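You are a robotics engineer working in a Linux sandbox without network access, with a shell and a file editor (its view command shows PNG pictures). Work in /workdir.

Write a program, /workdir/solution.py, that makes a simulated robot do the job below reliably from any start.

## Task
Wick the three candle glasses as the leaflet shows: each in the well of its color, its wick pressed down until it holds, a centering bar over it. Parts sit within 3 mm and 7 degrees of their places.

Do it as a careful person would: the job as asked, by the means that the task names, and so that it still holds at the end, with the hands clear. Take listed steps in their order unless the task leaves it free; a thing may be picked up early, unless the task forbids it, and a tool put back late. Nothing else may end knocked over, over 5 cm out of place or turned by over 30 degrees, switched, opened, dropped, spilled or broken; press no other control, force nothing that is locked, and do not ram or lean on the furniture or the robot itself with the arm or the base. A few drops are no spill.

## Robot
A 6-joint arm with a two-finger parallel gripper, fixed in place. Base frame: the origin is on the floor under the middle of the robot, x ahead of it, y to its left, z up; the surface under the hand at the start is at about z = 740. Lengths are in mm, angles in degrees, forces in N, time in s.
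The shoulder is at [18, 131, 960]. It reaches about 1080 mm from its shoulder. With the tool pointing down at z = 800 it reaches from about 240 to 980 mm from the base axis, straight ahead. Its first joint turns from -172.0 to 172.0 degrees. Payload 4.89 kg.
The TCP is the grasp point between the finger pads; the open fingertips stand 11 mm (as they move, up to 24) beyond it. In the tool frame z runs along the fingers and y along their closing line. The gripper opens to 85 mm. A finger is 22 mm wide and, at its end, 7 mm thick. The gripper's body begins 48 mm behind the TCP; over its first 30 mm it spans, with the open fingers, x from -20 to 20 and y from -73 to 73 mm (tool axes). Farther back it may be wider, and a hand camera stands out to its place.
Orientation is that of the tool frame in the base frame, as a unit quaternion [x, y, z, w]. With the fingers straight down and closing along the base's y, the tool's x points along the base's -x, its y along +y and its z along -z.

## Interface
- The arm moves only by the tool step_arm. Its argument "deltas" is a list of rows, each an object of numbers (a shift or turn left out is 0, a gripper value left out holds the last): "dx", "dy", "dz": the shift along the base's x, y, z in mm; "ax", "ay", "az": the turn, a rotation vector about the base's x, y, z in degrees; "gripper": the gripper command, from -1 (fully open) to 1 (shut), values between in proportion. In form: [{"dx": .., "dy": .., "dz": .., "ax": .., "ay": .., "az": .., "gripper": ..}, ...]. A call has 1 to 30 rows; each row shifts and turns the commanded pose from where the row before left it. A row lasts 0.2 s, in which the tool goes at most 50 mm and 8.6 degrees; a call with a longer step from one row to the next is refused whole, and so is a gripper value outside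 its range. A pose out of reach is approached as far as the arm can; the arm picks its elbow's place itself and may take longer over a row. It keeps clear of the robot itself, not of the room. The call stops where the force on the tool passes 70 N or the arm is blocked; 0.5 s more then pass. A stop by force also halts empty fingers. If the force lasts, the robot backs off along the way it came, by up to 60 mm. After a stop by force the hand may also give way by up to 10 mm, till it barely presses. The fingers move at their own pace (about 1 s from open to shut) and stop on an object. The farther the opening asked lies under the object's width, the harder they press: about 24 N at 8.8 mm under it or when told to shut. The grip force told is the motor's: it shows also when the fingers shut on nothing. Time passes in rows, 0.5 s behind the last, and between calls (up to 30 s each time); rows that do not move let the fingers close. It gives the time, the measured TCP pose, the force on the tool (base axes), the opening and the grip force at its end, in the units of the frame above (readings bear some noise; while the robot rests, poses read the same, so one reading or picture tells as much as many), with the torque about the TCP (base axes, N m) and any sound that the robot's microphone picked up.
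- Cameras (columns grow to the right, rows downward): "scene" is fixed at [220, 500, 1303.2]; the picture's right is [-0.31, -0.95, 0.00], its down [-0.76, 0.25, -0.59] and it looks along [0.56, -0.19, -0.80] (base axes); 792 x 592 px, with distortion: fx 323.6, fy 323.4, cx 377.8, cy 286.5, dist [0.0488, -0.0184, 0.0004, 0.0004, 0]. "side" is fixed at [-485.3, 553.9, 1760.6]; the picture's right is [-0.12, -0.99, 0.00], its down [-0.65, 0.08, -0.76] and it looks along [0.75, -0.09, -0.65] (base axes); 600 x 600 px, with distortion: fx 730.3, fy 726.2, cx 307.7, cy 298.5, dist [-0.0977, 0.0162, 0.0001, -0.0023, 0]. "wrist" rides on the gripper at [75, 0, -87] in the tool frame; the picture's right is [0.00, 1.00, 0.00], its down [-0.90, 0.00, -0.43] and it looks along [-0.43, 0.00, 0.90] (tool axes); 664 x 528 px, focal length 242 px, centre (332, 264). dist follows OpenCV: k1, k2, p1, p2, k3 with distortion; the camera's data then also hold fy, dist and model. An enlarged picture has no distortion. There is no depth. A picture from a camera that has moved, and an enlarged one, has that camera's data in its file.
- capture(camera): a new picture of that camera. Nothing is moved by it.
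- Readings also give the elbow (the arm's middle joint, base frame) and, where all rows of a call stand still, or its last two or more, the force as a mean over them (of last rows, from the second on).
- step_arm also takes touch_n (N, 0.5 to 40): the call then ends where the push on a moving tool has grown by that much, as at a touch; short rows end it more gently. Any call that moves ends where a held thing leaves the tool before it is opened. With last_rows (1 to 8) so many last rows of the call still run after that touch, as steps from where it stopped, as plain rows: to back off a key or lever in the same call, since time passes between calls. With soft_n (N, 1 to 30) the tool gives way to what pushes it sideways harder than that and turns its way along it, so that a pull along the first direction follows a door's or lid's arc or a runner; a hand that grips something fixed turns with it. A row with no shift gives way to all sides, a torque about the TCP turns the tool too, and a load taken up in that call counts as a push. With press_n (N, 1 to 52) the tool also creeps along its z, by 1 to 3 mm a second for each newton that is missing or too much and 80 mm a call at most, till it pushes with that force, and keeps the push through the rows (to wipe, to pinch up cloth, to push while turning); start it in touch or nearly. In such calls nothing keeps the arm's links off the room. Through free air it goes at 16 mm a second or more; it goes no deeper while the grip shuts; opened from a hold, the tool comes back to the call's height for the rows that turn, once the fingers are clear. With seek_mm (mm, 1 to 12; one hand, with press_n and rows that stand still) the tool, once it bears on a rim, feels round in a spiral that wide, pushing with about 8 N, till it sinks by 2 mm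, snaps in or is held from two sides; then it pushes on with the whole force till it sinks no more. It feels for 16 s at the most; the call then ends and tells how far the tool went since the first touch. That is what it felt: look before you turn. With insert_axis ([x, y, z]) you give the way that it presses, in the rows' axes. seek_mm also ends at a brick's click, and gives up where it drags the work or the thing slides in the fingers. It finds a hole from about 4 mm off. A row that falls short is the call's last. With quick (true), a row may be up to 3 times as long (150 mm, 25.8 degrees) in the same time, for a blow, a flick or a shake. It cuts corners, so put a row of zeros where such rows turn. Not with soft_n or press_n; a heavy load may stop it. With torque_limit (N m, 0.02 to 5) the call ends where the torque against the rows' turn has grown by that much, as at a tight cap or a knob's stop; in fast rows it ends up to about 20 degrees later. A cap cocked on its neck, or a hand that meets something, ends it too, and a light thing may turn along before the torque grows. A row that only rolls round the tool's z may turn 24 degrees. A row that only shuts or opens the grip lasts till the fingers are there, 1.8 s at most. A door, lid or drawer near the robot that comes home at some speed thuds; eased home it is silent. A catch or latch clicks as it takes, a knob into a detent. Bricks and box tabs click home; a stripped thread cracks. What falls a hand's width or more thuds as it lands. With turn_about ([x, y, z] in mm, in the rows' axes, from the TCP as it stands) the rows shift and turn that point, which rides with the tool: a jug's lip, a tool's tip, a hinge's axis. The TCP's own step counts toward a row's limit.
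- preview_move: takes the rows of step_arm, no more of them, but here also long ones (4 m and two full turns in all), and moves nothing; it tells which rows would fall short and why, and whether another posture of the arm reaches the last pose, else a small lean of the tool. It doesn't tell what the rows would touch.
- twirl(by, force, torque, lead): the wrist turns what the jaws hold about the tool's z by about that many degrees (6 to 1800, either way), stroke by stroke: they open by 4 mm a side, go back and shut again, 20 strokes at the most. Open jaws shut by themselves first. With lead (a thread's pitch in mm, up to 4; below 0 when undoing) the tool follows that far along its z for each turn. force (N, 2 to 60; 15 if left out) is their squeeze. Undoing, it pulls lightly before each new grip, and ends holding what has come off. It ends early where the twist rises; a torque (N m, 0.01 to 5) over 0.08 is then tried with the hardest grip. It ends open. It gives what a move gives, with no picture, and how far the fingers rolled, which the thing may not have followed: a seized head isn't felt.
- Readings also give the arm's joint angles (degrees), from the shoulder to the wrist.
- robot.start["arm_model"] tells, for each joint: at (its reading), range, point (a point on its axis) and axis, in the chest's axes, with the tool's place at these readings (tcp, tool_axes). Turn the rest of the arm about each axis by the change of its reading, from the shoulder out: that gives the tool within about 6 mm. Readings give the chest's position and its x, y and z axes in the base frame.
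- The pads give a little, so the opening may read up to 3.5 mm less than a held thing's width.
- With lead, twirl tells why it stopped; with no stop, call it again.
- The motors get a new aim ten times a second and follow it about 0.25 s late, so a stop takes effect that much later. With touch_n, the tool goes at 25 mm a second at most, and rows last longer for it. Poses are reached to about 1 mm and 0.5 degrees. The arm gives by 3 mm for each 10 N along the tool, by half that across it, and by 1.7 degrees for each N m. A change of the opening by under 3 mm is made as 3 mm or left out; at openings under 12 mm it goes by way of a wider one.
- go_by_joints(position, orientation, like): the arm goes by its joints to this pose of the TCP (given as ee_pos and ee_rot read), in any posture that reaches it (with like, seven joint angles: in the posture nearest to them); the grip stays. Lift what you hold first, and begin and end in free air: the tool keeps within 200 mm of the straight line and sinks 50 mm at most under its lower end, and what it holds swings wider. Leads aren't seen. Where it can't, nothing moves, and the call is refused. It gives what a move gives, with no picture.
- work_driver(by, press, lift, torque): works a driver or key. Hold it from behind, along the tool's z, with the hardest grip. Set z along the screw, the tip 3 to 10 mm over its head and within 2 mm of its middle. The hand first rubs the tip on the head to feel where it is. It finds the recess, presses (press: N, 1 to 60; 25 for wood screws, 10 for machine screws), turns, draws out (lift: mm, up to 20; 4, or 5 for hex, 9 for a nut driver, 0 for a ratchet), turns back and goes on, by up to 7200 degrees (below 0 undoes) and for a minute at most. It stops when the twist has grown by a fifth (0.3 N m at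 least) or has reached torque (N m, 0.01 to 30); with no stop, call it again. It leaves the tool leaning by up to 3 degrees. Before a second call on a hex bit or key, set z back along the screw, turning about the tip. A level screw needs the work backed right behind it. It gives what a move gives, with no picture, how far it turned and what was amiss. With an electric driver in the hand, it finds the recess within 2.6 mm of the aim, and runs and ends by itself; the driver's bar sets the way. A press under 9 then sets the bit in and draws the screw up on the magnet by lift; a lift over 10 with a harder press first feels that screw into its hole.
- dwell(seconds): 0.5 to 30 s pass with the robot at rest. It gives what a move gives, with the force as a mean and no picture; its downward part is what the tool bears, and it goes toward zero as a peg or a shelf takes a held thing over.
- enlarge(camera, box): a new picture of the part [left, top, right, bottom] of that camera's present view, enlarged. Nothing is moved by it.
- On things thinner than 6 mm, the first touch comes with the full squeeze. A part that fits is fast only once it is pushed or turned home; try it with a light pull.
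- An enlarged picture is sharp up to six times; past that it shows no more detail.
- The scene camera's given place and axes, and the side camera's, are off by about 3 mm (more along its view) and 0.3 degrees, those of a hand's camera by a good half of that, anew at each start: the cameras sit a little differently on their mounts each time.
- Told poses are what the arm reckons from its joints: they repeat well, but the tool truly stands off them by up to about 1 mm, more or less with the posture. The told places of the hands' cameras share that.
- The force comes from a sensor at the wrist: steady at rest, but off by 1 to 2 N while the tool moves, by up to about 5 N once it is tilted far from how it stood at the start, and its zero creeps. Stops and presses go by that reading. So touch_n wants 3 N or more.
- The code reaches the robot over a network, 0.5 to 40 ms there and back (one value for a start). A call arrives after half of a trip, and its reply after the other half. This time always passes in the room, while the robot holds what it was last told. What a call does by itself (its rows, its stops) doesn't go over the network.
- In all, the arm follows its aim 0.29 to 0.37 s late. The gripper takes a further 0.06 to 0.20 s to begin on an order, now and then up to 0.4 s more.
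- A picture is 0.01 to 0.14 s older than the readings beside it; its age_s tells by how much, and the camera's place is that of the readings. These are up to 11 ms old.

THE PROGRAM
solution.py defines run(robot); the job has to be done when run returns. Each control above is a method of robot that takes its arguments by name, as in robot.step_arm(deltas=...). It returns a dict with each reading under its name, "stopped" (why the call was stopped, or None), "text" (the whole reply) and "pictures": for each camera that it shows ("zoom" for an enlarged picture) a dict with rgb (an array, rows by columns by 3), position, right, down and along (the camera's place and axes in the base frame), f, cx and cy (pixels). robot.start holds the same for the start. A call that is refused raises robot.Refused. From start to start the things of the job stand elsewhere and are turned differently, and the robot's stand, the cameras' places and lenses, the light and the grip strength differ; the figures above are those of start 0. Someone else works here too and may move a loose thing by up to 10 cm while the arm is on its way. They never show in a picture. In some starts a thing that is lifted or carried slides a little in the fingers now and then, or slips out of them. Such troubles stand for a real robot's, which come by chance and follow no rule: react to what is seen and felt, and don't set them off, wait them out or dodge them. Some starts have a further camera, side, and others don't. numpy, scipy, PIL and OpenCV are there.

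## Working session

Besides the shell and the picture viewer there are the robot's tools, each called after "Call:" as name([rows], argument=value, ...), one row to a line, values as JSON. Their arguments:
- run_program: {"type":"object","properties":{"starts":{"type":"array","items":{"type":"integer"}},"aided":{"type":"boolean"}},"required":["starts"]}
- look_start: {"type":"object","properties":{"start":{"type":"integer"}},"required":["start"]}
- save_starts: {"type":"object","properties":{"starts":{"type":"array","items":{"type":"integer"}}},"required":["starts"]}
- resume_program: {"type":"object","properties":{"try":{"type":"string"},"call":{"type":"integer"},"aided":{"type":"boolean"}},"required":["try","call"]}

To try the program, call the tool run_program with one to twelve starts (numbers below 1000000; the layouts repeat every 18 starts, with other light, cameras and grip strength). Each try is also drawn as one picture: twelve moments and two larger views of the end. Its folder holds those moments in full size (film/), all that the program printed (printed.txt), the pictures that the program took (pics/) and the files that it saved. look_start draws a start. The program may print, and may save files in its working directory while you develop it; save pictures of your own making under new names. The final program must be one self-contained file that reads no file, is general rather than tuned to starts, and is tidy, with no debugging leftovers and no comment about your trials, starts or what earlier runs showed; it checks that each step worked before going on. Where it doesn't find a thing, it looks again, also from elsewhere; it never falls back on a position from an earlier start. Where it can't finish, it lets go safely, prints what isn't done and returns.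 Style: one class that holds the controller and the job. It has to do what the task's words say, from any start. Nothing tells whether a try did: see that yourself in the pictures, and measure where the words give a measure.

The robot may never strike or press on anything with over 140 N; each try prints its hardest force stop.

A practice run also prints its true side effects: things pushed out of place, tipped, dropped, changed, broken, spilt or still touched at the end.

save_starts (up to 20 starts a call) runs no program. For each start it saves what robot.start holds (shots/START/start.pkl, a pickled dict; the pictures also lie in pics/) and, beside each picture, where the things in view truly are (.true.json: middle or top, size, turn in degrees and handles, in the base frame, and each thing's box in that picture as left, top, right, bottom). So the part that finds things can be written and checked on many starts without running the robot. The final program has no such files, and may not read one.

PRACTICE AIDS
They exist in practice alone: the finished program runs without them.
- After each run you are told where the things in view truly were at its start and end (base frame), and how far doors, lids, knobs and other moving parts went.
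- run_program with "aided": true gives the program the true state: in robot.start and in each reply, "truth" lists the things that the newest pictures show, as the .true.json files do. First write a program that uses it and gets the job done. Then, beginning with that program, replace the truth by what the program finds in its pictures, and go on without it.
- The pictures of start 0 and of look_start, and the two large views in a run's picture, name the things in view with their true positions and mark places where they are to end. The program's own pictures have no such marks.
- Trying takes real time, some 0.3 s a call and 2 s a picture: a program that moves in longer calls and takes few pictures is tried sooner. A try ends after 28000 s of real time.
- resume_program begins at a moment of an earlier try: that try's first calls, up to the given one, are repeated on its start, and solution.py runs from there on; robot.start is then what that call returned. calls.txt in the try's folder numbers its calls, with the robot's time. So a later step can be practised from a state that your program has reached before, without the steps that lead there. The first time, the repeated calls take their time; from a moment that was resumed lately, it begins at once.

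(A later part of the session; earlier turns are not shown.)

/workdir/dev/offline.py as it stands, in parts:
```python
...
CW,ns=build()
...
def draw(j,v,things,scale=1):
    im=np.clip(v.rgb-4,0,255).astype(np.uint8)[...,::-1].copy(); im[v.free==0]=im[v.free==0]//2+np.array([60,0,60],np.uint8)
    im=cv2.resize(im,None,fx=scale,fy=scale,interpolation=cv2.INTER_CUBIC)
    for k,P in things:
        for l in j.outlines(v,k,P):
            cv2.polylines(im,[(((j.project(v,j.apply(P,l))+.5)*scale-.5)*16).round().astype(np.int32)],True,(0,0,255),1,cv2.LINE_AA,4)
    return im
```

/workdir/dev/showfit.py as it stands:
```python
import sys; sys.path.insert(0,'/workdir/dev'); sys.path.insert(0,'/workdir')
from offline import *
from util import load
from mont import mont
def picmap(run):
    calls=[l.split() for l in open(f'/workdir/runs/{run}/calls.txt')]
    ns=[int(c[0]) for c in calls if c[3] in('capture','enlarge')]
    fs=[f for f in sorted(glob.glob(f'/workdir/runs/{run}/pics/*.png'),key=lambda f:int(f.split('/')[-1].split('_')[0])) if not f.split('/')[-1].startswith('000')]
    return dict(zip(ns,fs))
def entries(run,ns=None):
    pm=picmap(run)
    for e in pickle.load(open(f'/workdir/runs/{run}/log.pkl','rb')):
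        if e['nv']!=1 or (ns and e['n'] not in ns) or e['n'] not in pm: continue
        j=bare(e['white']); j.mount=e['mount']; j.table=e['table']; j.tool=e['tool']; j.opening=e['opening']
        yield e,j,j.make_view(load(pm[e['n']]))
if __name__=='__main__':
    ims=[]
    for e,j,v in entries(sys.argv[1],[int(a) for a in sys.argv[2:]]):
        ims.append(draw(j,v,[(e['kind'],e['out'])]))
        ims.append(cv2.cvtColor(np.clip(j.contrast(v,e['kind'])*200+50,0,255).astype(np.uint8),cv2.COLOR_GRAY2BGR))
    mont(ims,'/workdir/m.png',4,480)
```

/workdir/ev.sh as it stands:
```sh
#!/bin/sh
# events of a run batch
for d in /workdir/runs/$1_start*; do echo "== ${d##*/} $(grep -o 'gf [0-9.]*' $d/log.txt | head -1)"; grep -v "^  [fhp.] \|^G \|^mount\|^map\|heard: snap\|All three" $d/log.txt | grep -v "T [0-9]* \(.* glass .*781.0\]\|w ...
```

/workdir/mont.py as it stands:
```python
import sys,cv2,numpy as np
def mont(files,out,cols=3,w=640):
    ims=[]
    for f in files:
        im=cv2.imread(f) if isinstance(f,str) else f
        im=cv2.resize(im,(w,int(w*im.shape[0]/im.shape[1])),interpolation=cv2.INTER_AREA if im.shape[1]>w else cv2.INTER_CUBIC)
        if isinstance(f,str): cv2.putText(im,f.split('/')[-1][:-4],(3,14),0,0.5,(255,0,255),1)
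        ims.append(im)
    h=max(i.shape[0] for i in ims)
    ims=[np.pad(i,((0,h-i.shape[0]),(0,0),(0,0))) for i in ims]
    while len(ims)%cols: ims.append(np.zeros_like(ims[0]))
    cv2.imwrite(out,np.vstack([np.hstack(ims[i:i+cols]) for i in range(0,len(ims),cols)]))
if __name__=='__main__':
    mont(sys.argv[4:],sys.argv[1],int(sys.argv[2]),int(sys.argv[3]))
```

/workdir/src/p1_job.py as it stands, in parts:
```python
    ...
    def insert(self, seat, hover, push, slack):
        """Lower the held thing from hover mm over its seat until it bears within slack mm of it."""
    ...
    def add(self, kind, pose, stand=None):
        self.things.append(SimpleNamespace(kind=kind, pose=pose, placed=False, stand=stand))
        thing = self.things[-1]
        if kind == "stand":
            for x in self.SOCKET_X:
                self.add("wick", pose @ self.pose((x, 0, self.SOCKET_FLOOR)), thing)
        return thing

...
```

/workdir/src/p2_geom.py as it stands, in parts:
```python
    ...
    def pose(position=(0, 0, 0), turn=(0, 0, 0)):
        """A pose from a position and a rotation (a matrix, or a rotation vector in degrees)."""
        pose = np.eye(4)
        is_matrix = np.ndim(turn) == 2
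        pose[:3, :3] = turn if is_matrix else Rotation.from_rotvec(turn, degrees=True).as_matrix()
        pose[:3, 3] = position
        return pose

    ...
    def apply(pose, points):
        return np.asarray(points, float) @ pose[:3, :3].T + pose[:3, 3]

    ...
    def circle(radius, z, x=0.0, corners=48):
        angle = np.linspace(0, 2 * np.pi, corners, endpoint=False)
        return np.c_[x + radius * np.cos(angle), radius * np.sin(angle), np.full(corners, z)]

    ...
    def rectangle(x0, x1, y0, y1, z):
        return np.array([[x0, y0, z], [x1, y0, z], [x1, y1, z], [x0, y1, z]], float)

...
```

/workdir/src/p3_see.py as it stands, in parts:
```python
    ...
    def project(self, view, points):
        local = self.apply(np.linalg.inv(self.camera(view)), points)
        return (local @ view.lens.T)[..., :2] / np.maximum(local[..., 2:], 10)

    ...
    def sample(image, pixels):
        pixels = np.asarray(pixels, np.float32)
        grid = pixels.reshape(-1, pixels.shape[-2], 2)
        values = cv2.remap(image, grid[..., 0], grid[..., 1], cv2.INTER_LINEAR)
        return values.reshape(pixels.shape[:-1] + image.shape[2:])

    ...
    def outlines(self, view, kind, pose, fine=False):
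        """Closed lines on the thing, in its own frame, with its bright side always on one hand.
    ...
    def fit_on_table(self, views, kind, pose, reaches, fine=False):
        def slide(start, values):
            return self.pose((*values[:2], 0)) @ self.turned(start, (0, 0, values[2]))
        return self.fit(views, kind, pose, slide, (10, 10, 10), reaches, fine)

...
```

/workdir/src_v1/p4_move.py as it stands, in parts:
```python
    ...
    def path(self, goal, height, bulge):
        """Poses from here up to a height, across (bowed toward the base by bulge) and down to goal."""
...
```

Call:
run_program(starts=[2,4,8,9,10,11,12,13,14,15,16,17], aided=true)

```text
start 2: the program ran to its end; ended at 621 s after 283 calls; force stops 0; side effects: none; picture: runs/014_start2/film.png
truly, at the start (base frame, mm): yellow candle glass middle [666.0, 612.0, 773.0], turned 122.0 degrees; green candle glass middle [418.0, 626.0, 773.0], turned -93.0 degrees; blue candle glass middle [363.0, 726.0, 773.0], turned 92.0 degrees; centering bar middle [637.0, 389.0, 747.0], turned -33.0 degrees; centering bar middle [796.0, 150.0, 747.0], turned -119.0 degrees; centering bar middle [910.0, 525.0, 747.0], turned 35.0 degrees; candle wick middle [794.0, 394.0, 801.0], turned -42.0 degrees; candle wick middle [839.0, 354.0, 801.0], turned -42.0 degrees; candle wick middle [883.0, 314.0, 801.0], turned -42.0 degrees
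truly, at the end (base frame, mm): yellow candle glass middle [551.0, 622.0, 781.0], turned 121.0 degrees; green candle glass middle [623.0, 551.0, 781.0], turned -135.0 degrees; blue candle glass middle [693.0, 481.0, 781.0], turned 41.0 degrees; centering bar middle [552.0, 622.0, 817.0], turned -45.0 degrees; centering bar middle [694.0, 481.0, 817.0], turned 136.0 degrees; centering bar middle [623.0, 552.0, 817.0], turned -45.0 degrees; candle wick middle [551.0, 622.0, 810.0], turned -22.0 degrees; candle wick middle [623.0, 551.0, 810.0], turned -32.0 degrees; candle wick middle [693.0, 481.0, 810.0], turned -39.0 degrees; wick stand middle [839.0, 354.0, 749.0], turned -42.0 degrees; wicking leaflet middle [777.0, 742.0, 873.0], turned -44.0 degrees
cpu 57 All three glasses are wicked.

start 4: the program ran to its end; ended at 580 s after 276 calls; force stops 0; side effects: none; picture: runs/014_start4/film.png
truly, at the start (base frame, mm): yellow candle glass middle [417.0, 653.0, 773.0], turned -169.0 degrees; green candle glass middle [342.0, 718.0, 773.0], turned 130.0 degrees; blue candle glass middle [169.0, 653.0, 773.0], turned 171.0 degrees; centering bar middle [320.0, 419.0, 747.0], turned -154.0 degrees; centering bar middle [242.0, 363.0, 747.0], turned 118.0 degrees; centering bar middle [737.0, 505.0, 747.0], turned 112.0 degrees; candle wick middle [527.0, 381.0, 801.0], turned -56.0 degrees; candle wick middle [561.0, 331.0, 801.0], turned -56.0 degrees; candle wick middle [595.0, 281.0, 801.0], turned -56.0 degrees; wick stand middle [561.0, 331.0, 749.0], turned -56.0 degrees
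truly, at the end (base frame, mm): yellow candle glass middle [339.0, 622.0, 781.0], turned 158.0 degrees; green candle glass middle [410.0, 551.0, 781.0], turned 157.0 degrees; blue candle glass middle [481.0, 480.0, 781.0], turned 179.0 degrees; centering bar middle [338.0, 623.0, 817.0], turned 135.0 degrees; centering bar middle [410.0, 552.0, 817.0], turned 135.0 degrees; centering bar middle [481.0, 481.0, 817.0], turned 135.0 degrees; candle wick middle [339.0, 622.0, 810.0], turned -17.0 degrees; candle wick middle [410.0, 551.0, 810.0], turned -22.0 degrees; candle wick middle [481.0, 480.0, 810.0], turned -33.0 degrees; wick stand middle [561.0, 331.0, 749.0], turned -56.0 degrees; wicking leaflet middle [573.0, 755.0, 873.0], turned -43.0 degrees
cpu 50 All three glasses are wicked.

start 8: the program ran to its end; ended at 951 s after 402 calls; force stops 0; side effects: none; picture: runs/014_start8/film.png
truly, at the start (base frame, mm): yellow candle glass middle [405.0, 483.0, 773.0], turned -23.0 degrees; green candle glass middle [411.0, 659.0, 773.0], turned 51.0 degrees; blue candle glass middle [315.0, 339.0, 773.0], turned -84.0 degrees; centering bar middle [505.0, 382.0, 747.0], turned 18.0 degrees; centering bar middle [954.0, 351.0, 747.0], turned -157.0 degrees; centering bar middle [688.0, 346.0, 747.0], turned -167.0 degrees; candle wick middle [734.0, 278.0, 801.0], turned -31.0 degrees; candle wick middle [786.0, 247.0, 801.0], turned -31.0 degrees; candle wick middle [837.0, 216.0, 801.0], turned -31.0 degrees
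truly, at the end (base frame, mm): yellow candle glass middle [481.0, 552.0, 781.0], turned -1.0 degrees; green candle glass middle [551.0, 481.0, 781.0], turned 29.0 degrees; blue candle glass middle [622.0, 410.0, 781.0], turned -82.0 degrees; centering bar middle [505.0, 382.0, 747.0], turned 18.0 degrees; centering bar middle [954.0, 351.0, 747.0], turned -157.0 degrees; centering bar middle [688.0, 346.0, 747.0], turned -167.0 degrees; candle wick middle [481.0, 552.0, 811.0], turned 5.0 degrees; candle wick middle [786.0, 247.0, 801.0], turned -31.0 degrees; candle wick middle [837.0, 216.0, 801.0], turned -31.0 degrees
cpu 147 Stopped: the yellow wick could not be put in place. Not done: yellow wick, green wick, blue wick, yellow bar, green bar, blue bar.

start 9: the program ran to its end; ended at 595 s after 277 calls; force stops 0; side effects: none; picture: runs/014_start9/film.png
truly, at the start (base frame, mm): yellow candle glass middle [258.0, 716.0, 773.0], turned -114.0 degrees; green candle glass middle [291.0, 632.0, 773.0], turned 41.0 degrees; blue candle glass middle [482.0, 419.0, 773.0], turned 13.0 degrees; centering bar middle [876.0, 142.0, 747.0], turned 138.0 degrees; centering bar middle [966.0, 158.0, 747.0], turned 58.0 degrees; centering bar middle [729.0, 432.0, 747.0], turned 118.0 degrees; candle wick middle [681.0, 273.0, 801.0], turned -52.0 degrees; candle wick middle [718.0, 226.0, 801.0], turned -52.0 degrees; candle wick middle [755.0, 179.0, 801.0], turned -52.0 degrees; wick stand middle [718.0, 226.0, 749.0], turned -52.0 degrees
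truly, at the end (base frame, mm): yellow candle glass middle [516.0, 516.0, 781.0], turned -143.0 degrees; green candle glass middle [587.0, 446.0, 781.0], turned 45.0 degrees; blue candle glass middle [658.0, 375.0, 781.0], turned 1.0 degrees; centering bar middle [587.0, 447.0, 817.0], turned 135.0 degrees; centering bar middle [658.0, 376.0, 817.0], turned -45.0 degrees; centering bar middle [516.0, 517.0, 817.0], turned 135.0 degrees; candle wick middle [516.0, 516.0, 810.0], turned -27.0 degrees; candle wick middle [587.0, 446.0, 810.0], turned -37.0 degrees; candle wick middle [658.0, 375.0, 810.0], turned -35.0 degrees; wick stand middle [718.0, 226.0, 749.0], turned -52.0 degrees; wicking leaflet middle [743.0, 650.0, 873.0], turned -45.0 degrees
cpu 52 All three glasses are wicked.

start 10: the program ran to its end; ended at 605 s after 292 calls; force stops 0; side effects: none; picture: runs/014_start10/film.png
truly, at the start (base frame, mm): yellow candle glass middle [516.0, 832.0, 773.0], turned 137.0 degrees; green candle glass middle [372.0, 506.0, 773.0], turned -164.0 degrees; blue candle glass middle [321.0, 806.0, 773.0], turned -110.0 degrees; centering bar middle [489.0, 535.0, 747.0], turned 31.0 degrees; centering bar middle [566.0, 439.0, 747.0], turned -114.0 degrees; centering bar middle [652.0, 351.0, 747.0], turned -35.0 degrees; candle wick middle [714.0, 465.0, 801.0], turned -55.0 degrees; candle wick middle [748.0, 416.0, 801.0], turned -55.0 degrees; candle wick middle [783.0, 367.0, 801.0], turned -55.0 degrees
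truly, at the end (base frame, mm): yellow candle glass middle [480.0, 764.0, 781.0], turned 153.0 degrees; green candle glass middle [551.0, 694.0, 781.0], turned -168.0 degrees; blue candle glass middle [622.0, 622.0, 781.0], turned -129.0 degrees; centering bar middle [479.0, 764.0, 817.0], turned -45.0 degrees; centering bar middle [551.0, 693.0, 817.0], turned -45.0 degrees; centering bar middle [622.0, 623.0, 817.0], turned -44.0 degrees; candle wick middle [480.0, 764.0, 810.0], turned -22.0 degrees; candle wick middle [551.0, 694.0, 810.0], turned -23.0 degrees; candle wick middle [622.0, 622.0, 810.0], turned -34.0 degrees; wicking leaflet middle [713.0, 873.0, 873.0], turned -42.0 degrees; wick stand middle [748.0, 416.0, 749.0], turned -55.0 degrees
cpu 50 All three glasses are wicked.

start 11: the program ran to its end; ended at 595 s after 282 calls; force stops 0; side effects: none; picture: runs/014_start11/film.png
truly, at the start (base frame, mm): yellow candle glass middle [503.0, 698.0, 773.0], turned -12.0 degrees; green candle glass middle [211.0, 918.0, 773.0], turned 88.0 degrees; blue candle glass middle [292.0, 786.0, 773.0], turned 119.0 degrees; centering bar middle [670.0, 382.0, 747.0], turned -125.0 degrees; centering bar middle [302.0, 510.0, 747.0], turned -151.0 degrees; centering bar middle [494.0, 454.0, 747.0], turned 48.0 degrees; candle wick middle [681.0, 550.0, 801.0], turned -45.0 degrees; candle wick middle [723.0, 507.0, 801.0], turned -45.0 degrees; candle wick middle [765.0, 465.0, 801.0], turned -45.0 degrees
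truly, at the end (base frame, mm): yellow candle glass middle [410.0, 693.0, 781.0], turned 11.0 degrees; green candle glass middle [480.0, 622.0, 781.0], turned 93.0 degrees; blue candle glass middle [551.0, 551.0, 781.0], turned 134.0 degrees; centering bar middle [552.0, 552.0, 817.0], turned 135.0 degrees; centering bar middle [481.0, 623.0, 817.0], turned 135.0 degrees; centering bar middle [410.0, 692.0, 817.0], turned 135.0 degrees; candle wick middle [410.0, 693.0, 810.0], turned -15.0 degrees; candle wick middle [480.0, 622.0, 810.0], turned -61.0 degrees; candle wick middle [551.0, 551.0, 810.0], turned -23.0 degrees; wick stand middle [535.0, 669.0, 749.0], turned -43.0 degrees; wicking leaflet middle [733.0, 726.0, 873.0], turned -40.0 degrees
cpu 55 All three glasses are wicked.

start 12: the program ran to its end; ended at 460 s after 213 calls; force stops 0; side effects: none; picture: runs/014_start12/film.png
truly, at the start (base frame, mm): yellow candle glass middle [419.0, 690.0, 773.0], turned -63.0 degrees; green candle glass middle [298.0, 458.0, 773.0], turned 157.0 degrees; blue candle glass middle [427.0, 322.0, 773.0], turned 78.0 degrees; centering bar middle [643.0, 441.0, 747.0], turned -130.0 degrees; centering bar middle [514.0, 201.0, 747.0], turned -127.0 degrees; centering bar middle [723.0, 364.0, 747.0], turned -150.0 degrees; candle wick middle [716.0, 225.0, 801.0], turned -65.0 degrees; candle wick middle [741.0, 171.0, 801.0], turned -65.0 degrees; candle wick middle [766.0, 116.0, 801.0], turned -65.0 degrees
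truly, at the end (base frame, mm): yellow candle glass middle [445.0, 516.0, 781.0], turned -80.0 degrees; green candle glass middle [517.0, 446.0, 781.0], turned 116.0 degrees; blue candle glass middle [587.0, 375.0, 781.0], turned 51.0 degrees; centering bar middle [593.0, 450.0, 747.0], turned -35.0 degrees; centering bar middle [514.0, 201.0, 747.0], turned -127.0 degrees; centering bar middle [676.0, 505.0, 747.0], turned 130.0 degrees; candle wick middle [445.0, 516.0, 810.0], turned -28.0 degrees; candle wick middle [517.0, 446.0, 810.0], turned -32.0 degrees; candle wick middle [587.0, 375.0, 810.0], turned -36.0 degrees; wicking leaflet middle [716.0, 620.0, 873.0], turned -48.0 degrees; wick stand middle [587.0, 497.0, 749.0], turned -32.0 degrees
cpu 95 Stopped: the yellow bar could not be put in place. Not done: yellow bar, green bar, blue bar.

start 13: the program ran to its end; ended at 613 s after 286 calls; force stops 0; side effects: none; picture: runs/014_start13/film.png
truly, at the start (base frame, mm): yellow candle glass middle [363.0, 363.0, 773.0], turned 145.0 degrees; green candle glass middle [224.0, 557.0, 773.0], turned -165.0 degrees; blue candle glass middle [406.0, 602.0, 773.0], turned 171.0 degrees; centering bar middle [474.0, 243.0, 747.0], turned -63.0 degrees; centering bar middle [718.0, 369.0, 747.0], turned -24.0 degrees; centering bar middle [622.0, 78.0, 747.0], turned 40.0 degrees; candle wick middle [748.0, 211.0, 801.0], turned -30.0 degrees; candle wick middle [799.0, 181.0, 801.0], turned -30.0 degrees; candle wick middle [851.0, 151.0, 801.0], turned -30.0 degrees
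truly, at the end (base frame, mm): yellow candle glass middle [480.0, 481.0, 781.0], turned 152.0 degrees; green candle glass middle [551.0, 410.0, 781.0], turned -158.0 degrees; blue candle glass middle [622.0, 340.0, 781.0], turned 102.0 degrees; centering bar middle [551.0, 411.0, 817.0], turned -45.0 degrees; centering bar middle [480.0, 481.0, 817.0], turned -44.0 degrees; centering bar middle [623.0, 340.0, 817.0], turned -45.0 degrees; candle wick middle [480.0, 481.0, 810.0], turned 0.0 degrees; candle wick middle [551.0, 410.0, 810.0], turned 0.0 degrees; candle wick middle [622.0, 340.0, 810.0], turned -4.0 degrees; wicking leaflet middle [738.0, 588.0, 873.0], turned -45.0 degrees; wick stand middle [799.0, 181.0, 749.0], turned -30.0 degrees
cpu 50 All three glasses are wicked.

start 14: the program ran to its end; ended at 591 s after 277 calls; force stops 0; side effects: none; picture: runs/014_start14/film.png
truly, at the start (base frame, mm): yellow candle glass middle [265.0, 511.0, 773.0], turned -169.0 degrees; green candle glass middle [515.0, 616.0, 773.0], turned 174.0 degrees; blue candle glass middle [425.0, 718.0, 773.0], turned -98.0 degrees; centering bar middle [597.0, 331.0, 747.0], turned 120.0 degrees; centering bar middle [613.0, 120.0, 747.0], turned -36.0 degrees; centering bar middle [524.0, 401.0, 747.0], turned 138.0 degrees; candle wick middle [735.0, 455.0, 801.0], turned -62.0 degrees; candle wick middle [763.0, 402.0, 801.0], turned -62.0 degrees; candle wick middle [791.0, 348.0, 801.0], turned -62.0 degrees
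truly, at the end (base frame, mm): yellow candle glass middle [410.0, 622.0, 781.0], turned -158.0 degrees; green candle glass middle [481.0, 551.0, 781.0], turned 144.0 degrees; blue candle glass middle [552.0, 480.0, 781.0], turned -103.0 degrees; centering bar middle [480.0, 552.0, 817.0], turned 135.0 degrees; centering bar middle [552.0, 481.0, 817.0], turned -45.0 degrees; centering bar middle [409.0, 622.0, 817.0], turned 136.0 degrees; candle wick middle [410.0, 622.0, 810.0], turned -26.0 degrees; candle wick middle [481.0, 551.0, 810.0], turned -40.0 degrees; candle wick middle [552.0, 480.0, 810.0], turned -39.0 degrees; wicking leaflet middle [668.0, 734.0, 873.0], turned -46.0 degrees; wick stand middle [763.0, 402.0, 749.0], turned -62.0 degrees
cpu 48 All three glasses are wicked.

start 15: the program ran to its end; ended at 595 s after 269 calls; force stops 0; side effects: none; picture: runs/014_start15/film.png
truly, at the start (base frame, mm): yellow candle glass middle [384.0, 359.0, 773.0], turned -143.0 degrees; green candle glass middle [309.0, 580.0, 773.0], turned 26.0 degrees; blue candle glass middle [457.0, 610.0, 773.0], turned -81.0 degrees; centering bar middle [722.0, -7.0, 747.0], turned 47.0 degrees; centering bar middle [556.0, 184.0, 747.0], turned -144.0 degrees; centering bar middle [804.0, 159.0, 747.0], turned -122.0 degrees; candle wick middle [734.0, 389.0, 801.0], turned -54.0 degrees; candle wick middle [769.0, 340.0, 801.0], turned -54.0 degrees; candle wick middle [804.0, 292.0, 801.0], turned -54.0 degrees
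truly, at the end (base frame, mm): yellow candle glass middle [445.0, 517.0, 781.0], turned -134.0 degrees; green candle glass middle [516.0, 446.0, 781.0], turned -3.0 degrees; blue candle glass middle [587.0, 375.0, 781.0], turned -114.0 degrees; centering bar middle [586.0, 376.0, 817.0], turned -45.0 degrees; centering bar middle [444.0, 516.0, 817.0], turned 135.0 degrees; centering bar middle [516.0, 446.0, 817.0], turned 136.0 degrees; candle wick middle [445.0, 517.0, 810.0], turned -30.0 degrees; candle wick middle [516.0, 446.0, 810.0], turned -40.0 degrees; candle wick middle [587.0, 375.0, 810.0], turned -43.0 degrees; wick stand middle [769.0, 340.0, 749.0], turned -54.0 degrees; wicking leaflet middle [689.0, 637.0, 873.0], turned -45.0 degrees
cpu 49 All three glasses are wicked.

start 16: the program ran to its end; ended at 617 s after 294 calls; force stops 0; side effects: none; picture: runs/014_start16/film.png
truly, at the start (base frame, mm): yellow candle glass middle [474.0, 641.0, 773.0], turned 34.0 degrees; green candle glass middle [566.0, 800.0, 773.0], turned 105.0 degrees; blue candle glass middle [435.0, 730.0, 773.0], turned 69.0 degrees; centering bar middle [661.0, 450.0, 747.0], turned -20.0 degrees; centering bar middle [607.0, 347.0, 747.0], turned 69.0 degrees; centering bar middle [741.0, 262.0, 747.0], turned -147.0 degrees; candle wick middle [814.0, 434.0, 801.0], turned -54.0 degrees; candle wick middle [849.0, 385.0, 801.0], turned -54.0 degrees; candle wick middle [884.0, 337.0, 801.0], turned -54.0 degrees
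truly, at the end (base frame, mm): yellow candle glass middle [587.0, 657.0, 781.0], turned 22.0 degrees; green candle glass middle [657.0, 587.0, 781.0], turned 101.0 degrees; blue candle glass middle [729.0, 516.0, 781.0], turned 21.0 degrees; centering bar middle [587.0, 657.0, 817.0], turned -45.0 degrees; centering bar middle [658.0, 587.0, 817.0], turned 135.0 degrees; centering bar middle [728.0, 516.0, 817.0], turned 135.0 degrees; candle wick middle [587.0, 657.0, 810.0], turned -31.0 degrees; candle wick middle [657.0, 587.0, 810.0], turned -36.0 degrees; candle wick middle [729.0, 516.0, 810.0], turned -36.0 degrees; wicking leaflet middle [891.0, 668.0, 873.0], turned -33.0 degrees; wick stand middle [849.0, 385.0, 749.0], turned -54.0 degrees
cpu 49 All three glasses are wicked.

start 17: the program ran to its end; ended at 594 s after 286 calls; force stops 0; side effects: none; picture: runs/014_start17/film.png
truly, at the start (base frame, mm): yellow candle glass middle [472.0, 748.0, 773.0], turned 41.0 degrees; green candle glass middle [300.0, 745.0, 773.0], turned -149.0 degrees; blue candle glass middle [672.0, 500.0, 773.0], turned -103.0 degrees; centering bar middle [753.0, 399.0, 747.0], turned -42.0 degrees; centering bar middle [405.0, 383.0, 747.0], turned -126.0 degrees; centering bar middle [637.0, 262.0, 747.0], turned 7.0 degrees; candle wick middle [761.0, 274.0, 801.0], turned -29.0 degrees; candle wick middle [814.0, 245.0, 801.0], turned -29.0 degrees; candle wick middle [866.0, 216.0, 801.0], turned -29.0 degrees; wick stand middle [814.0, 245.0, 749.0], turned -29.0 degrees
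truly, at the end (base frame, mm): yellow candle glass middle [516.0, 516.0, 781.0], turned 3.0 degrees; green candle glass middle [587.0, 445.0, 781.0], turned 178.0 degrees; blue candle glass middle [657.0, 375.0, 781.0], turned -146.0 degrees; centering bar middle [516.0, 516.0, 817.0], turned -45.0 degrees; centering bar middle [658.0, 375.0, 817.0], turned 135.0 degrees; centering bar middle [588.0, 445.0, 817.0], turned -45.0 degrees; candle wick middle [516.0, 516.0, 810.0], turned 13.0 degrees; candle wick middle [587.0, 445.0, 810.0], turned 6.0 degrees; candle wick middle [657.0, 375.0, 810.0], turned -5.0 degrees; wicking leaflet middle [780.0, 623.0, 873.0], turned -44.0 degrees; wick stand middle [814.0, 245.0, 749.0], turned -29.0 degrees
cpu 52 All three glasses are wicked.
```

```bash
cd /workdir && ./ev.sh 014 190 12
```

```text
== 014_start10 gf 28.3
  ! 264 ['stopped in row 12: the held thing left the tool; the commanded pose is'] [642.9, 430.2, 800.0] 0.0 [-0.4, 0.3, -0.6]
blue bar: it slipped out of the fingers
    T 268 centering bar [639.0, 418.0, 747.0] tilt 0 yaw -36.0
== 014_start11 gf 21.5
  SLID 108 wick t 236 q 0.80 at [677. 547. 768.] moved [-3.3 -2.8 -8.2] 3.0 deg est-true [-1.1 -1.  21.3] tilt 0 yaw -38.0 w 2.7 gf 17.4
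    T 111 wick [535.0, 668.0, 801.0] tilt 0 yaw -42.0
    T 111 wick [580.0, 627.0, 801.0] tilt 0 yaw -43.0
    T 111 wick stand [535.0, 669.0, 749.0] tilt 0 yaw -43.0
  SLID 111 wick t 255 q 0.93 at [491. 711. 803.] moved [ 22.1  23.  -19.2] 21.0 deg est-true [-0.8 -1.9 -3.3] tilt 18 yaw -25.0 w 2.7 gf 17.4
  SLID 178 wick t 382 q 0.90 at [578. 627. 781.] moved [ 0.3 -0.4  4.8] 0.0 deg est-true [-0.9 -1.5  5.5] tilt 0 yaw -42.0 w 3.1 gf 17.3
== 014_start12 gf 21.6
  SLID 109 wick t 211 q 0.80 at [712. 224. 768.] moved [-4.1 -1.1 -6.4] 3.0 deg est-true [-2.6 -0.7 21.8] tilt 0 yaw -44.0 w 3.2 gf 17.1
    T 113 centering bar [593.0, 450.0, 747.0] tilt 0 yaw -35.0
    T 113 centering bar [676.0, 505.0, 747.0] tilt 0 yaw 130.0
    T 113 wick [588.0, 496.0, 801.0] tilt 0 yaw -32.0
    T 113 wick [639.0, 464.0, 801.0] tilt 0 yaw -32.0
    T 113 wick stand [587.0, 497.0, 749.0] tilt 0 yaw -32.0
  SLID 113 wick t 238 q 0.90 at [535. 528. 802.] moved [ 25.4  18.5 -19. ] 21.0 deg est-true [-1.8 -2.3 -2.1] tilt 17 yaw -34.0 w 2.9 gf 17.2
yellow bar: it cannot be reached
yellow bar: it cannot be reached
yellow bar: it cannot be reached
yellow bar: it cannot be reached
yellow bar: it cannot be reached
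== 014_start13 gf 37.8
  SLID 118 wick t 244 q 0.94 at [746. 211. 778.] moved [-4.1 -1.1  3. ] 3.0 deg est-true [ 0.8 -0.2  1.7] tilt 0 yaw -30.0 w 3.2 gf 33.4
== 014_start14 gf 25.2
== 014_start15 gf 36.9
    T 26 yellow glass [331.0, 342.0, 773.0] tilt 0 yaw -144.0
yellow glass: it is not where it was
== 014_start16 gf 25.4
blue bar: the fingers did not close on it
    T 267 centering bar [688.0, 221.0, 747.0] tilt 0 yaw -148.0
== 014_start17 gf 30.3
  SLID 90 blue t 192 q 0.71 at [672. 461. 739.] moved [  4.3   3.7 -31.7] 2.3 deg est-true [ 0.8 -0.6 -2.3] tilt 3 yaw -124.0 w 53.7 gf 29.0
  SLID 117 wick t 232 q 0.93 at [760. 271. 778.] moved [-4.1 -1.4  3.4] 3.0 deg est-true [ 2.2 -0.4  1.6] tilt 0 yaw -29.0 w 3.3 gf 26.0
  SLID 173 wick t 362 q 0.97 at [864. 215. 781.] moved [-4.  -1.5  6.1] 3.0 deg est-true [ 1.  -0.7  3.9] tilt 0 yaw -29.0 w 3.3 gf 26.1
  SLID 175 wick t 377 q 0.84 at [710. 337. 812.] moved [ 3.9  0.8 -8.4] 3.0 deg est-true [ 1.8 -0.6 -3.6] tilt 2 yaw -21.0 w 3.3 gf 25.5
== 014_start2 gf 38.4
== 014_start4 gf 29.6
  ! 188 ['stopped in row 4: the held thing left the tool; the commanded pose is '] [321.9, 440.7, 800.8] 0.0 [-0.1, -0.5, 0.2]
yellow bar: it slipped out of the fingers
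    T 192 centering bar [324.0, 415.0, 747.0] tilt 0 yaw 168.0
== 014_start8 gf 34.6
  SLID 114 wick t 230 q 0.94 at [733. 278. 779.] moved [-4.3 -0.3  3.5] 3.0 deg est-true [ 1.6 -0.3  3. ] tilt 0 yaw -31.0 w 3.1 gf 30.5
  SLID 117 wick t 256 q 0.95 at [484. 505. 814.] moved [ 3.2  2.5 -8. ] 3.0 deg est-true [ 1.8  1.2 -5.7] tilt 3 yaw -2.0 w 3.1 gf 30.7
  SLID 119 wick t 261 q 0.97 at [478. 549. 832.] moved [-3.3 -3.1 10.5] 3.0 deg est-true [0.5 0.7 5.1] tilt 0 yaw 2.0 w 3.1 gf 30.2
yellow wick: the wick did not snap home
yellow wick: it was not found
yellow wick: it was not found
yellow wick: it was not found
yellow wick: it was not found
yellow wick: it was not found
yellow wick: it was not found
yellow wick: it was not found
Stopped: the yellow wick could not be put in place. Not done: yellow wick, green wick, blue wick, yellow bar, green bar, blue bar.
== 014_start9 gf 26.2
```

```bash
cd /workdir && cat > dev/showhand.py <<'E'
import sys; sys.path.insert(0,'/workdir/dev')
from showfit import *
ims=[]
for a in sys.argv[1:]:
    run,ns=a.split(':')
    for e,j,v in entries(run,[int(x) for x in ns.split(',')]):
        im=np.clip(v.rgb-4,0,255).astype(np.uint8)[...,::-1].copy()
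        for P,c in ((e['start'],(0,255,0)),(e['out'],(0,0,255))):
            for l in j.outlines(v,e['kind'],P)[:1]: cv2.polylines(im,[(j.project(v,j.apply(P,l))*16).round().astype(np.int32)],True,c,1,cv2.LINE_AA,4)
        ims.append(im[:, 232:432] if e['kind']=='wick' else im)
mont(ims,'/workdir/m.png',8,220)
E
rm -f m.png; python3 dev/showhand.py 014_start11:108 014_start12:109 014_start13:118 014_start17:117,173 014_start8:114,117,119
```

```text
(no output)
```

View /workdir/m.png

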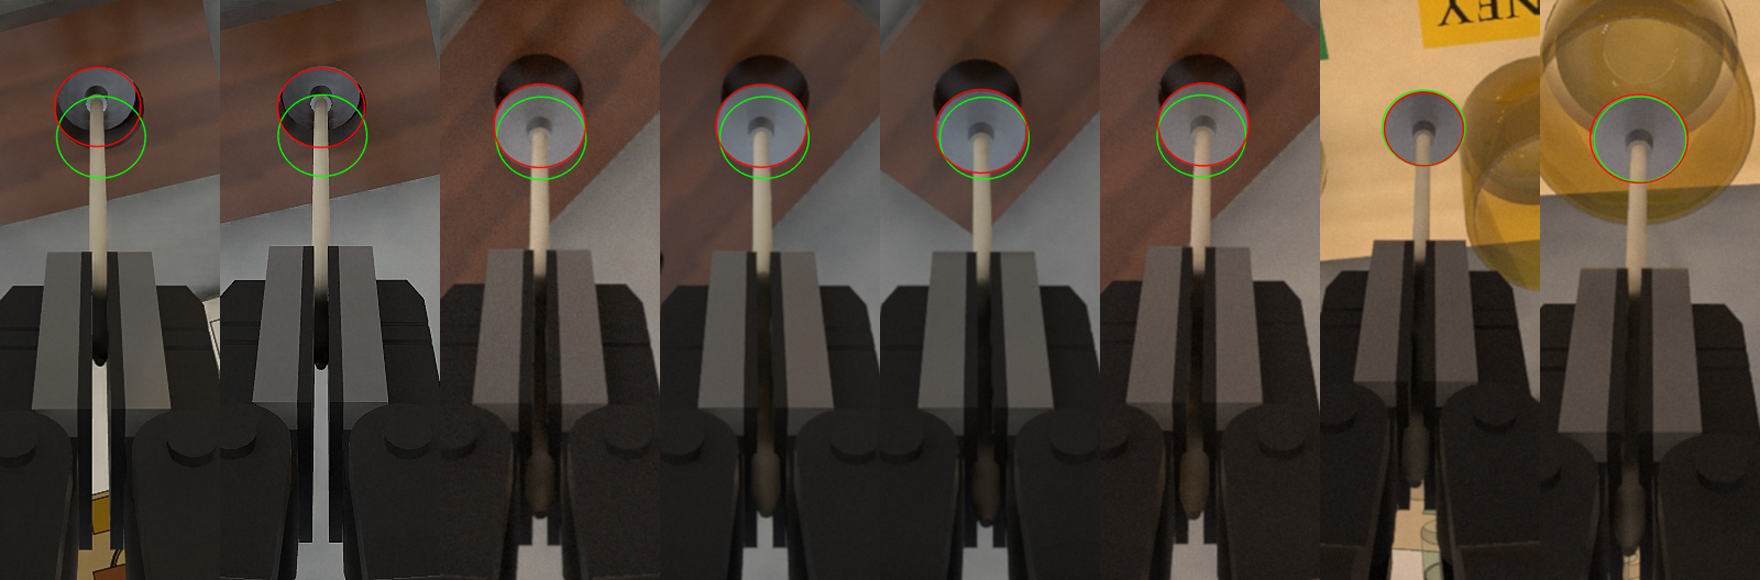

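```bash
cd /workdir && for s in 8 13 17 16 2; do echo "== $s"; grep -A3 "^G .* wick" runs/014_start$s/log.txt | grep -v "^--" | grep "^G\|stand\|^  h\|SLID" | head -7 | cut -c1-175; done
```

```text
== 8
G 104 t 216.1 wick [734.7 277.5 745. ] lean 0 roll 2 open 23
  f 106 stand 3 q 0.68 [788.3 246.8 739. ] moved [0.1 0.1 0. ] est-true [ 2.3 -0.2 -1. ] tilt 0 yaw -31.0
  SLID 114 wick t 230 q 0.94 at [733. 278. 779.] moved [-4.3 -0.3  3.5] 3.0 deg est-true [ 1.6 -0.3  3. ] tilt 0 yaw -31.0 w 3.1 gf 30.5
  SLID 117 wick t 256 q 0.95 at [484. 505. 814.] moved [ 3.2  2.5 -8. ] 3.0 deg est-true [ 1.8  1.2 -5.7] tilt 3 yaw -2.0 w 3.1 gf 30.7
== 13
G 107 t 229.0 wick [747.5 211.4 745.2] lean 0 roll -4 open 23
  f 109 stand 3 q 0.64 [801.9 182.  739.2] moved [0.1 0.1 0. ] est-true [ 2.9  1.  -0.8] tilt 0 yaw -30.0
  SLID 118 wick t 244 q 0.94 at [746. 211. 778.] moved [-4.1 -1.1  3. ] 3.0 deg est-true [ 0.8 -0.2  1.7] tilt 0 yaw -30.0 w 3.2 gf 33.4
  h 121 wick t 270 q 0.87 at [482. 430. 822.] moved [-0.2  0.3 -0.2] 0.0 deg est-true [0.9 0.9 2.1] tilt 3 yaw -6.0 w 3.2 gf 33.7
G 139 t 303.6 wick [799.1 181.  745.2] lean 0 roll 4 open 23
  f 141 stand 3 q 0.57 [799.7 181.9 739.2] moved [0.2 0.3 0. ] est-true [ 0.7  0.9 -0.8] tilt 0 yaw -30.0
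  h 150 wick t 318 q 0.85 at [800. 181. 773.] moved [-0.  -0.5 -1.9] 0.0 deg est-true [ 0.5 -0.  -2. ] tilt 0 yaw -30.0 w 3.2 gf 33.6
== 17
G 106 t 218.4 wick [762.3 272.9 744.5] lean 0 roll 1 open 23
  f 108 stand 3 q 0.70 [817.2 244.  738.5] moved [0.1 0.  0. ] est-true [ 3.2 -1.  -1.5] tilt 0 yaw -29.0
  SLID 117 wick t 232 q 0.93 at [760. 271. 778.] moved [-4.1 -1.4  3.4] 3.0 deg est-true [ 2.2 -0.4  1.6] tilt 0 yaw -29.0 w 3.3 gf 26.0
  h 120 wick t 257 q 0.84 at [564. 513. 821.] moved [ 0.2 -0.3  0.1] 0.0 deg est-true [ 1.9 -0.1  2.4] tilt 2 yaw 11.0 w 2.9 gf 25.8
G 135 t 285.7 wick [814.8 243.5 744.5] lean 0 roll -2 open 23
  f 137 stand 3 q 0.55 [815.2 244.8 738.5] moved [0.1 0.1 0. ] est-true [ 1.2 -0.2 -1.5] tilt 0 yaw -29.0
  h 146 wick t 300 q 0.84 at [816. 244. 772.] moved [ 0.1 -0.8 -2.6] 0.0 deg est-true [ 1.6 -1.4 -3.7] tilt 0 yaw -29.0 w 3.3 gf 25.7
== 16
G 101 t 213.8 wick [814.1 433.4 745.7] lean 0 roll 1 open 23
  f 103 stand 3 q 0.97 [849.2 384.8 739.7] moved [-0. -0.  0.] est-true [ 0.2 -0.2 -0.3] tilt 0 yaw -54.0
  h 109 wick t 225 q 0.89 at [814. 433. 775.] moved [ 0.  -0.1 -0.3] 0.0 deg est-true [-0.1  0.2 -0.1] tilt 0 yaw -51.0 w 2.9 gf 21.0
  h 112 wick t 246 q 0.89 at [637. 656. 823.] moved [ 0.1 -0.1  0.8] 0.0 deg est-true [ 0.2 -0.3  0.1] tilt 0 yaw -34.0 w 2.9 gf 21.3
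G 131 t 280.1 wick [849.4 384.8 745.7] lean 0 roll -3 open 23
  f 133 stand 3 q 0.98 [849.3 384.8 739.7] moved [ 0. -0.  0.] est-true [ 0.3 -0.2 -0.3] tilt 0 yaw -54.0
  h 142 wick t 295 q 0.92 at [850. 385. 775.] moved [ 0.  -0.1 -0.1] 0.0 deg est-true [ 0.7 -0.2 -1. ] tilt 0 yaw -50.0 w 2.9 gf 20.7
== 2
G 107 t 237.5 wick [795.3 394.1 744.9] lean 0 roll -1 open 23
  f 109 stand 3 q 0.91 [839.2 352.9 738.9] moved [ 0.1 -0.1  0. ] est-true [ 0.2 -1.1 -1.1] tilt 0 yaw -42.0
  h 116 wick t 250 q 0.93 at [795. 393. 775.] moved [ 0.3 -0.7  0.3] 0.0 deg est-true [ 1.  -1.  -0.7] tilt 0 yaw -42.0 w 2.7 gf 33.5
  h 119 wick t 274 q 0.86 at [602. 621. 821.] moved [ 0.2 -0.3  0.3] 0.0 deg est-true [ 1.3 -1.1 -0.4] tilt 0 yaw -23.0 w 2.7 gf 33.9
G 134 t 303.3 wick [839.5 353.5 744.9] lean 0 roll -5 open 23
  f 136 stand 3 q 0.98 [839.1 353.1 738.9] moved [ 0.  -0.1  0. ] est-true [ 0.1 -0.9 -1.1] tilt 0 yaw -42.0
  h 146 wick t 319 q 0.91 at [839. 352. 776.] moved [ 0.2 -0.6  1. ] 0.0 deg est-true [ 0.3 -0.8 -0.7] tilt 0 yaw -43.0 w 2.7 gf 32.9
```

```bash
cd /workdir && rm -f m.png && python3 - <<'E'
import sys; sys.path.insert(0,'dev')
from showfit import *
ims=[]
for run,n in (('014_start8',106),('014_start17',137),('014_start16',103)):
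  for e,j,v in entries(run,[n]):
    last=[draw(j,v,[(e['kind'],e['out'])])]
  ims+=last
mont(ims,'m.png',3,620)
E
```

```text
(no output)
```

View /workdir/m.png

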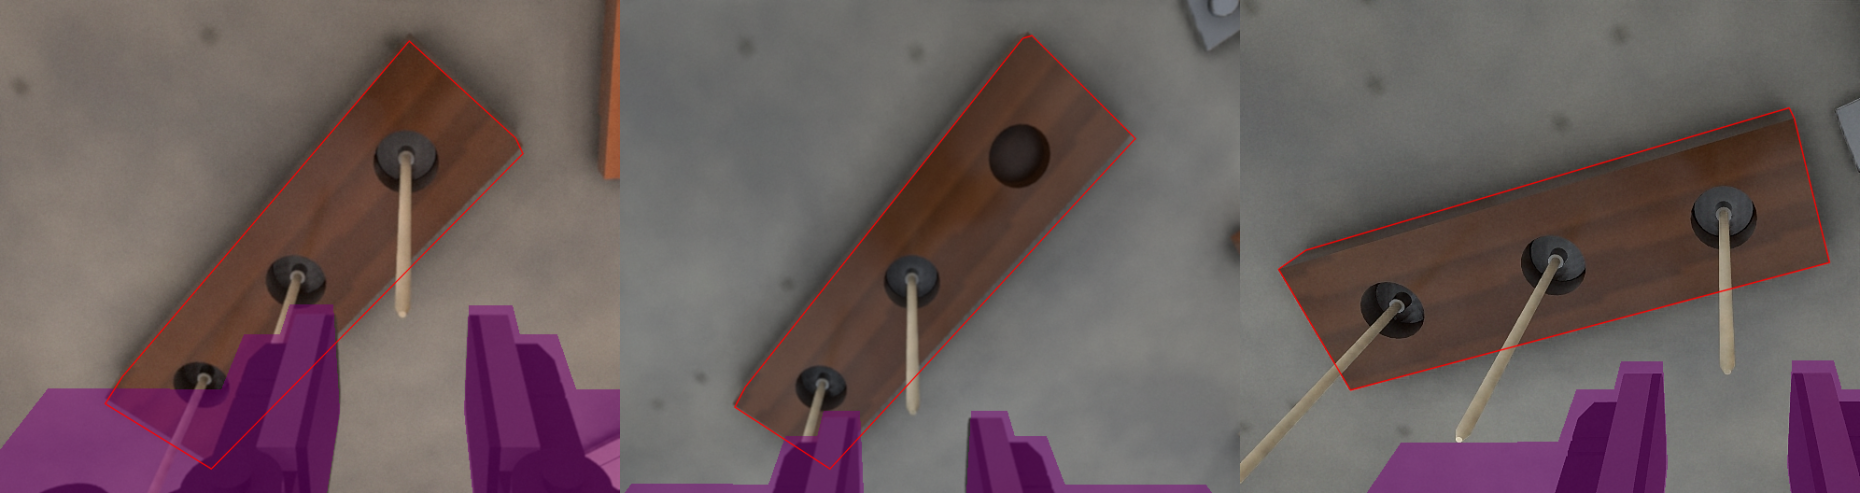

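```bash
cd /workdir && cat > dev/t_stand.py <<'E'
import sys; sys.path.insert(0,'/workdir/dev')
from showfit import *
import os
res={}
for run in sorted(os.path.basename(d) for d in glob.glob('/workdir/runs/014_*')):
  seen=set()
  for e,j,v in entries(run):
    if e['kind']!='stand' or v.lens[0,0]<250 or e['n'] in seen: continue
    seen.add(e['n'])
    t=[t for t in e['truth'] if 'stand' in t['name']]
    if not t: continue
    for R in (11,11.5,12,12.5):
        j.outlines=lambda view,kind,pose,fine=False:[j.rectangle(*j.STAND)]+[j.circle(R,18,x)[::-1] for x in j.SOCKET_X]*fine
        P,_=j.fit_on_table([v],'stand',e['start'],(6,3)); P,q=j.fit_on_table([v],'stand',P,(1.5,1),True)
        res.setdefault(R,[]).append((q,*(P[:2,3]-t[0]['centre'][:2])))
for R,a in res.items(): a=np.array(a); print(R,len(a),a.min(0),a.mean(0),a.max(0))
E
python3 dev/t_stand.py
cat > dev/t_tip.py <<'E'
import sys; sys.path.insert(0,'/workdir/dev')
from showfit import *
import os
out=[]
for run in sorted(os.path.basename(d) for d in glob.glob('/workdir/runs/01[34]_*')):
  for e,j,v in entries(run):
    if e['dof']!=-1 or e['kind']!='wick': continue
    T=[t for t in e['truth'] if t['name']=='candle wick']
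    t=min(T,key=lambda t:np.linalg.norm(j.apply(e['start'],(0,0,55))-t['centre']))
    if t['tilt']>0: continue
    true=j.pose(np.array(t['centre'])-(0,0,55.5)); loc=np.linalg.inv(j.tool)@true; loc[1,3]=0; true=j.tool@loc
    z=np.arange(70,150,.5); L=np.log(cv2.GaussianBlur(v.rgb.mean(2),(0,0),1.5))
    pix=j.project(v,j.apply(true,np.c_[0*z,0*z,z])); ok=pix[:,1]<526
    p=j.sample(L,pix); st=(p[6:]-p[:-6])*ok[6:]; k=st.argmax(); st2=st.copy(); st2[max(k-10,0):k+10]=0
    out.append((z[k+3],st[k],st2.max()))
    if abs(z[k+3]-111)>2.5 or st[k]<0.35: print(run,e['n'],np.array(out[-1]))
a=np.array(out); print(len(a),np.percentile(a,[0,10,50,90,100],axis=0))
E
python3 dev/t_tip.py
```

```text
11 34 [ 0.51 -2.1  -2.57] [ 0.92 -0.06 -0.52] [0.99 1.19 1.03]
11.5 34 [ 0.4  -1.82 -2.86] [ 0.57 -0.   -0.58] [0.67 1.48 0.98]
12 34 [ 0.34 -2.21 -2.47] [ 0.54 -0.07 -0.52] [0.56 1.16 1.  ]
12.5 34 [ 0.34 -2.13 -2.54] [ 0.53 -0.07 -0.52] [0.56 1.16 1.01]
014_start12 176 [114.     1.16   0.97]
014_start16 109 [100.5    1.25   1.23]
014_start17 117 [114.5    0.82   0.64]
118 [[100.5    0.77   0.17]
 [110.     1.14   0.39]
 [111.     1.52   0.61]
 [112.5    1.94   0.9 ]
 [114.5    2.93   1.39]]
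```

```bash
cd /workdir && cat > dev/t_stand.py <<'E'
import sys; sys.path.insert(0,'/workdir/dev')
from showfit import *
import os
res={}
for run in sorted(os.path.basename(d) for d in glob.glob('/workdir/runs/01[34]_*')):
  seen=set()
  for e,j,v in entries(run):
    if e['kind']!='stand' or v.lens[0,0]<250 or e['n'] in seen: continue
    seen.add(e['n'])
    t=[t for t in e['truth'] if 'stand' in t['name']]
    if not t: continue
    j.outlines=lambda view,kind,pose,fine=False:[j.rectangle(*j.STAND)]+[j.circle(11,18,x)[::-1] for x in j.SOCKET_X]*fine
    for name,c in (('r-1.5g',None),('r-g',lambda v:1.5*(lambda x:x[...,0]-x[...,1])(np.log(cv2.GaussianBlur(v.rgb,(0,0),.8)/j.white)))):
        base=CW.contrast
        j.contrast=(lambda view,kind,fine=False:base(j,view,kind,fine) if fine or c is None else c(view))
        P,q0=j.fit_on_table([v],'stand',e['start'],(6,3)); P,q=j.fit_on_table([v],'stand',P,(1.5,1),True)
        res.setdefault(name,[]).append((q0,q,*(P[:2,3]-t[0]['centre'][:2])))
        if q<.8: print(name,run,e['n'],np.array(res[name][-1]))
for R,a in res.items(): a=np.array(a); print(R,len(a),a.min(0),a.mean(0),a.max(0))
E
python3 dev/t_stand.py; ls runs/014_start10/pics/*wrist.png | head -3; ls start0/pics runs/00[1-3]*/pics | head -60 | tr '\n' ' '
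```

```text
r-1.5g 013_start8 163 [ 0.95  0.8  -0.01 -0.48]
r-1.5g 014_start11 171 [ 0.55  0.51 -2.1  -2.57]
r-1.5g 014_start13 141 [0.94 0.79 0.35 0.02]
r-g 014_start13 141 [0.95 0.8  0.35 0.02]
r-1.5g 014_start13 172 [ 0.97  0.76  0.13 -0.37]
r-g 014_start13 172 [ 0.97  0.75  0.14 -0.37]
r-1.5g 014_start17 137 [ 0.96  0.79  0.29 -1.81]
r-g 014_start17 137 [ 0.91  0.79  0.29 -1.8 ]
r-1.5g 014_start17 167 [ 0.96  0.73  0.55 -1.73]
r-g 014_start17 167 [ 0.95  0.73  0.55 -1.73]
r-1.5g 49 [ 0.55  0.51 -2.1  -2.57] [ 0.85  0.92  0.04 -0.47] [0.99 0.99 1.19 1.03]
r-g 49 [ 0.86  0.73 -1.29 -1.8 ] [ 0.96  0.93  0.08 -0.43] [0.99 0.99 1.19 1.04]
runs/014_start10/pics/000_wrist.png
runs/014_start10/pics/004_wrist.png
runs/014_start10/pics/006_wrist.png
runs/002_start0/pics: 000_scene.json 000_scene.png 000_side.json 000_side.png 000_wrist.json 000_wrist.png 001_zoom.json 001_zoom.png 002_zoom.json 002_zoom.png 003_zoom.json 003_zoom.png 004_zoom.json 004_zoom.png 005_zoom.json 005_zoom.png 006_zoom.json 006_zoom.png 007_zoom.json 007_zoom.png 008_zoom.json 008_zoom.png  runs/003_start0/pics: 000_scene.json 000_scene.png 000_side.json 000_side.png 000_wrist.json 000_wrist.png 002_wrist.json 002_wrist.png 003_wrist.json 003_wrist.png 004_zoom.json 004_zoom.png 006_wrist.json 006_wrist.png 007_zoom.json 007_zoom.png 010_wrist.json 010_wrist.png 011_zoom.json 011_zoom.png 015_wrist.json 015_wrist.png 016_zoom.json 016_zoom.png 026_wrist.json 026_wrist.png 029_wrist.json 029_wrist.png 030_zoom.json 030_zoom.png 035_scene.json 035_scene.png 036_scene.json 036_scene.png 037_zoom.json 
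```

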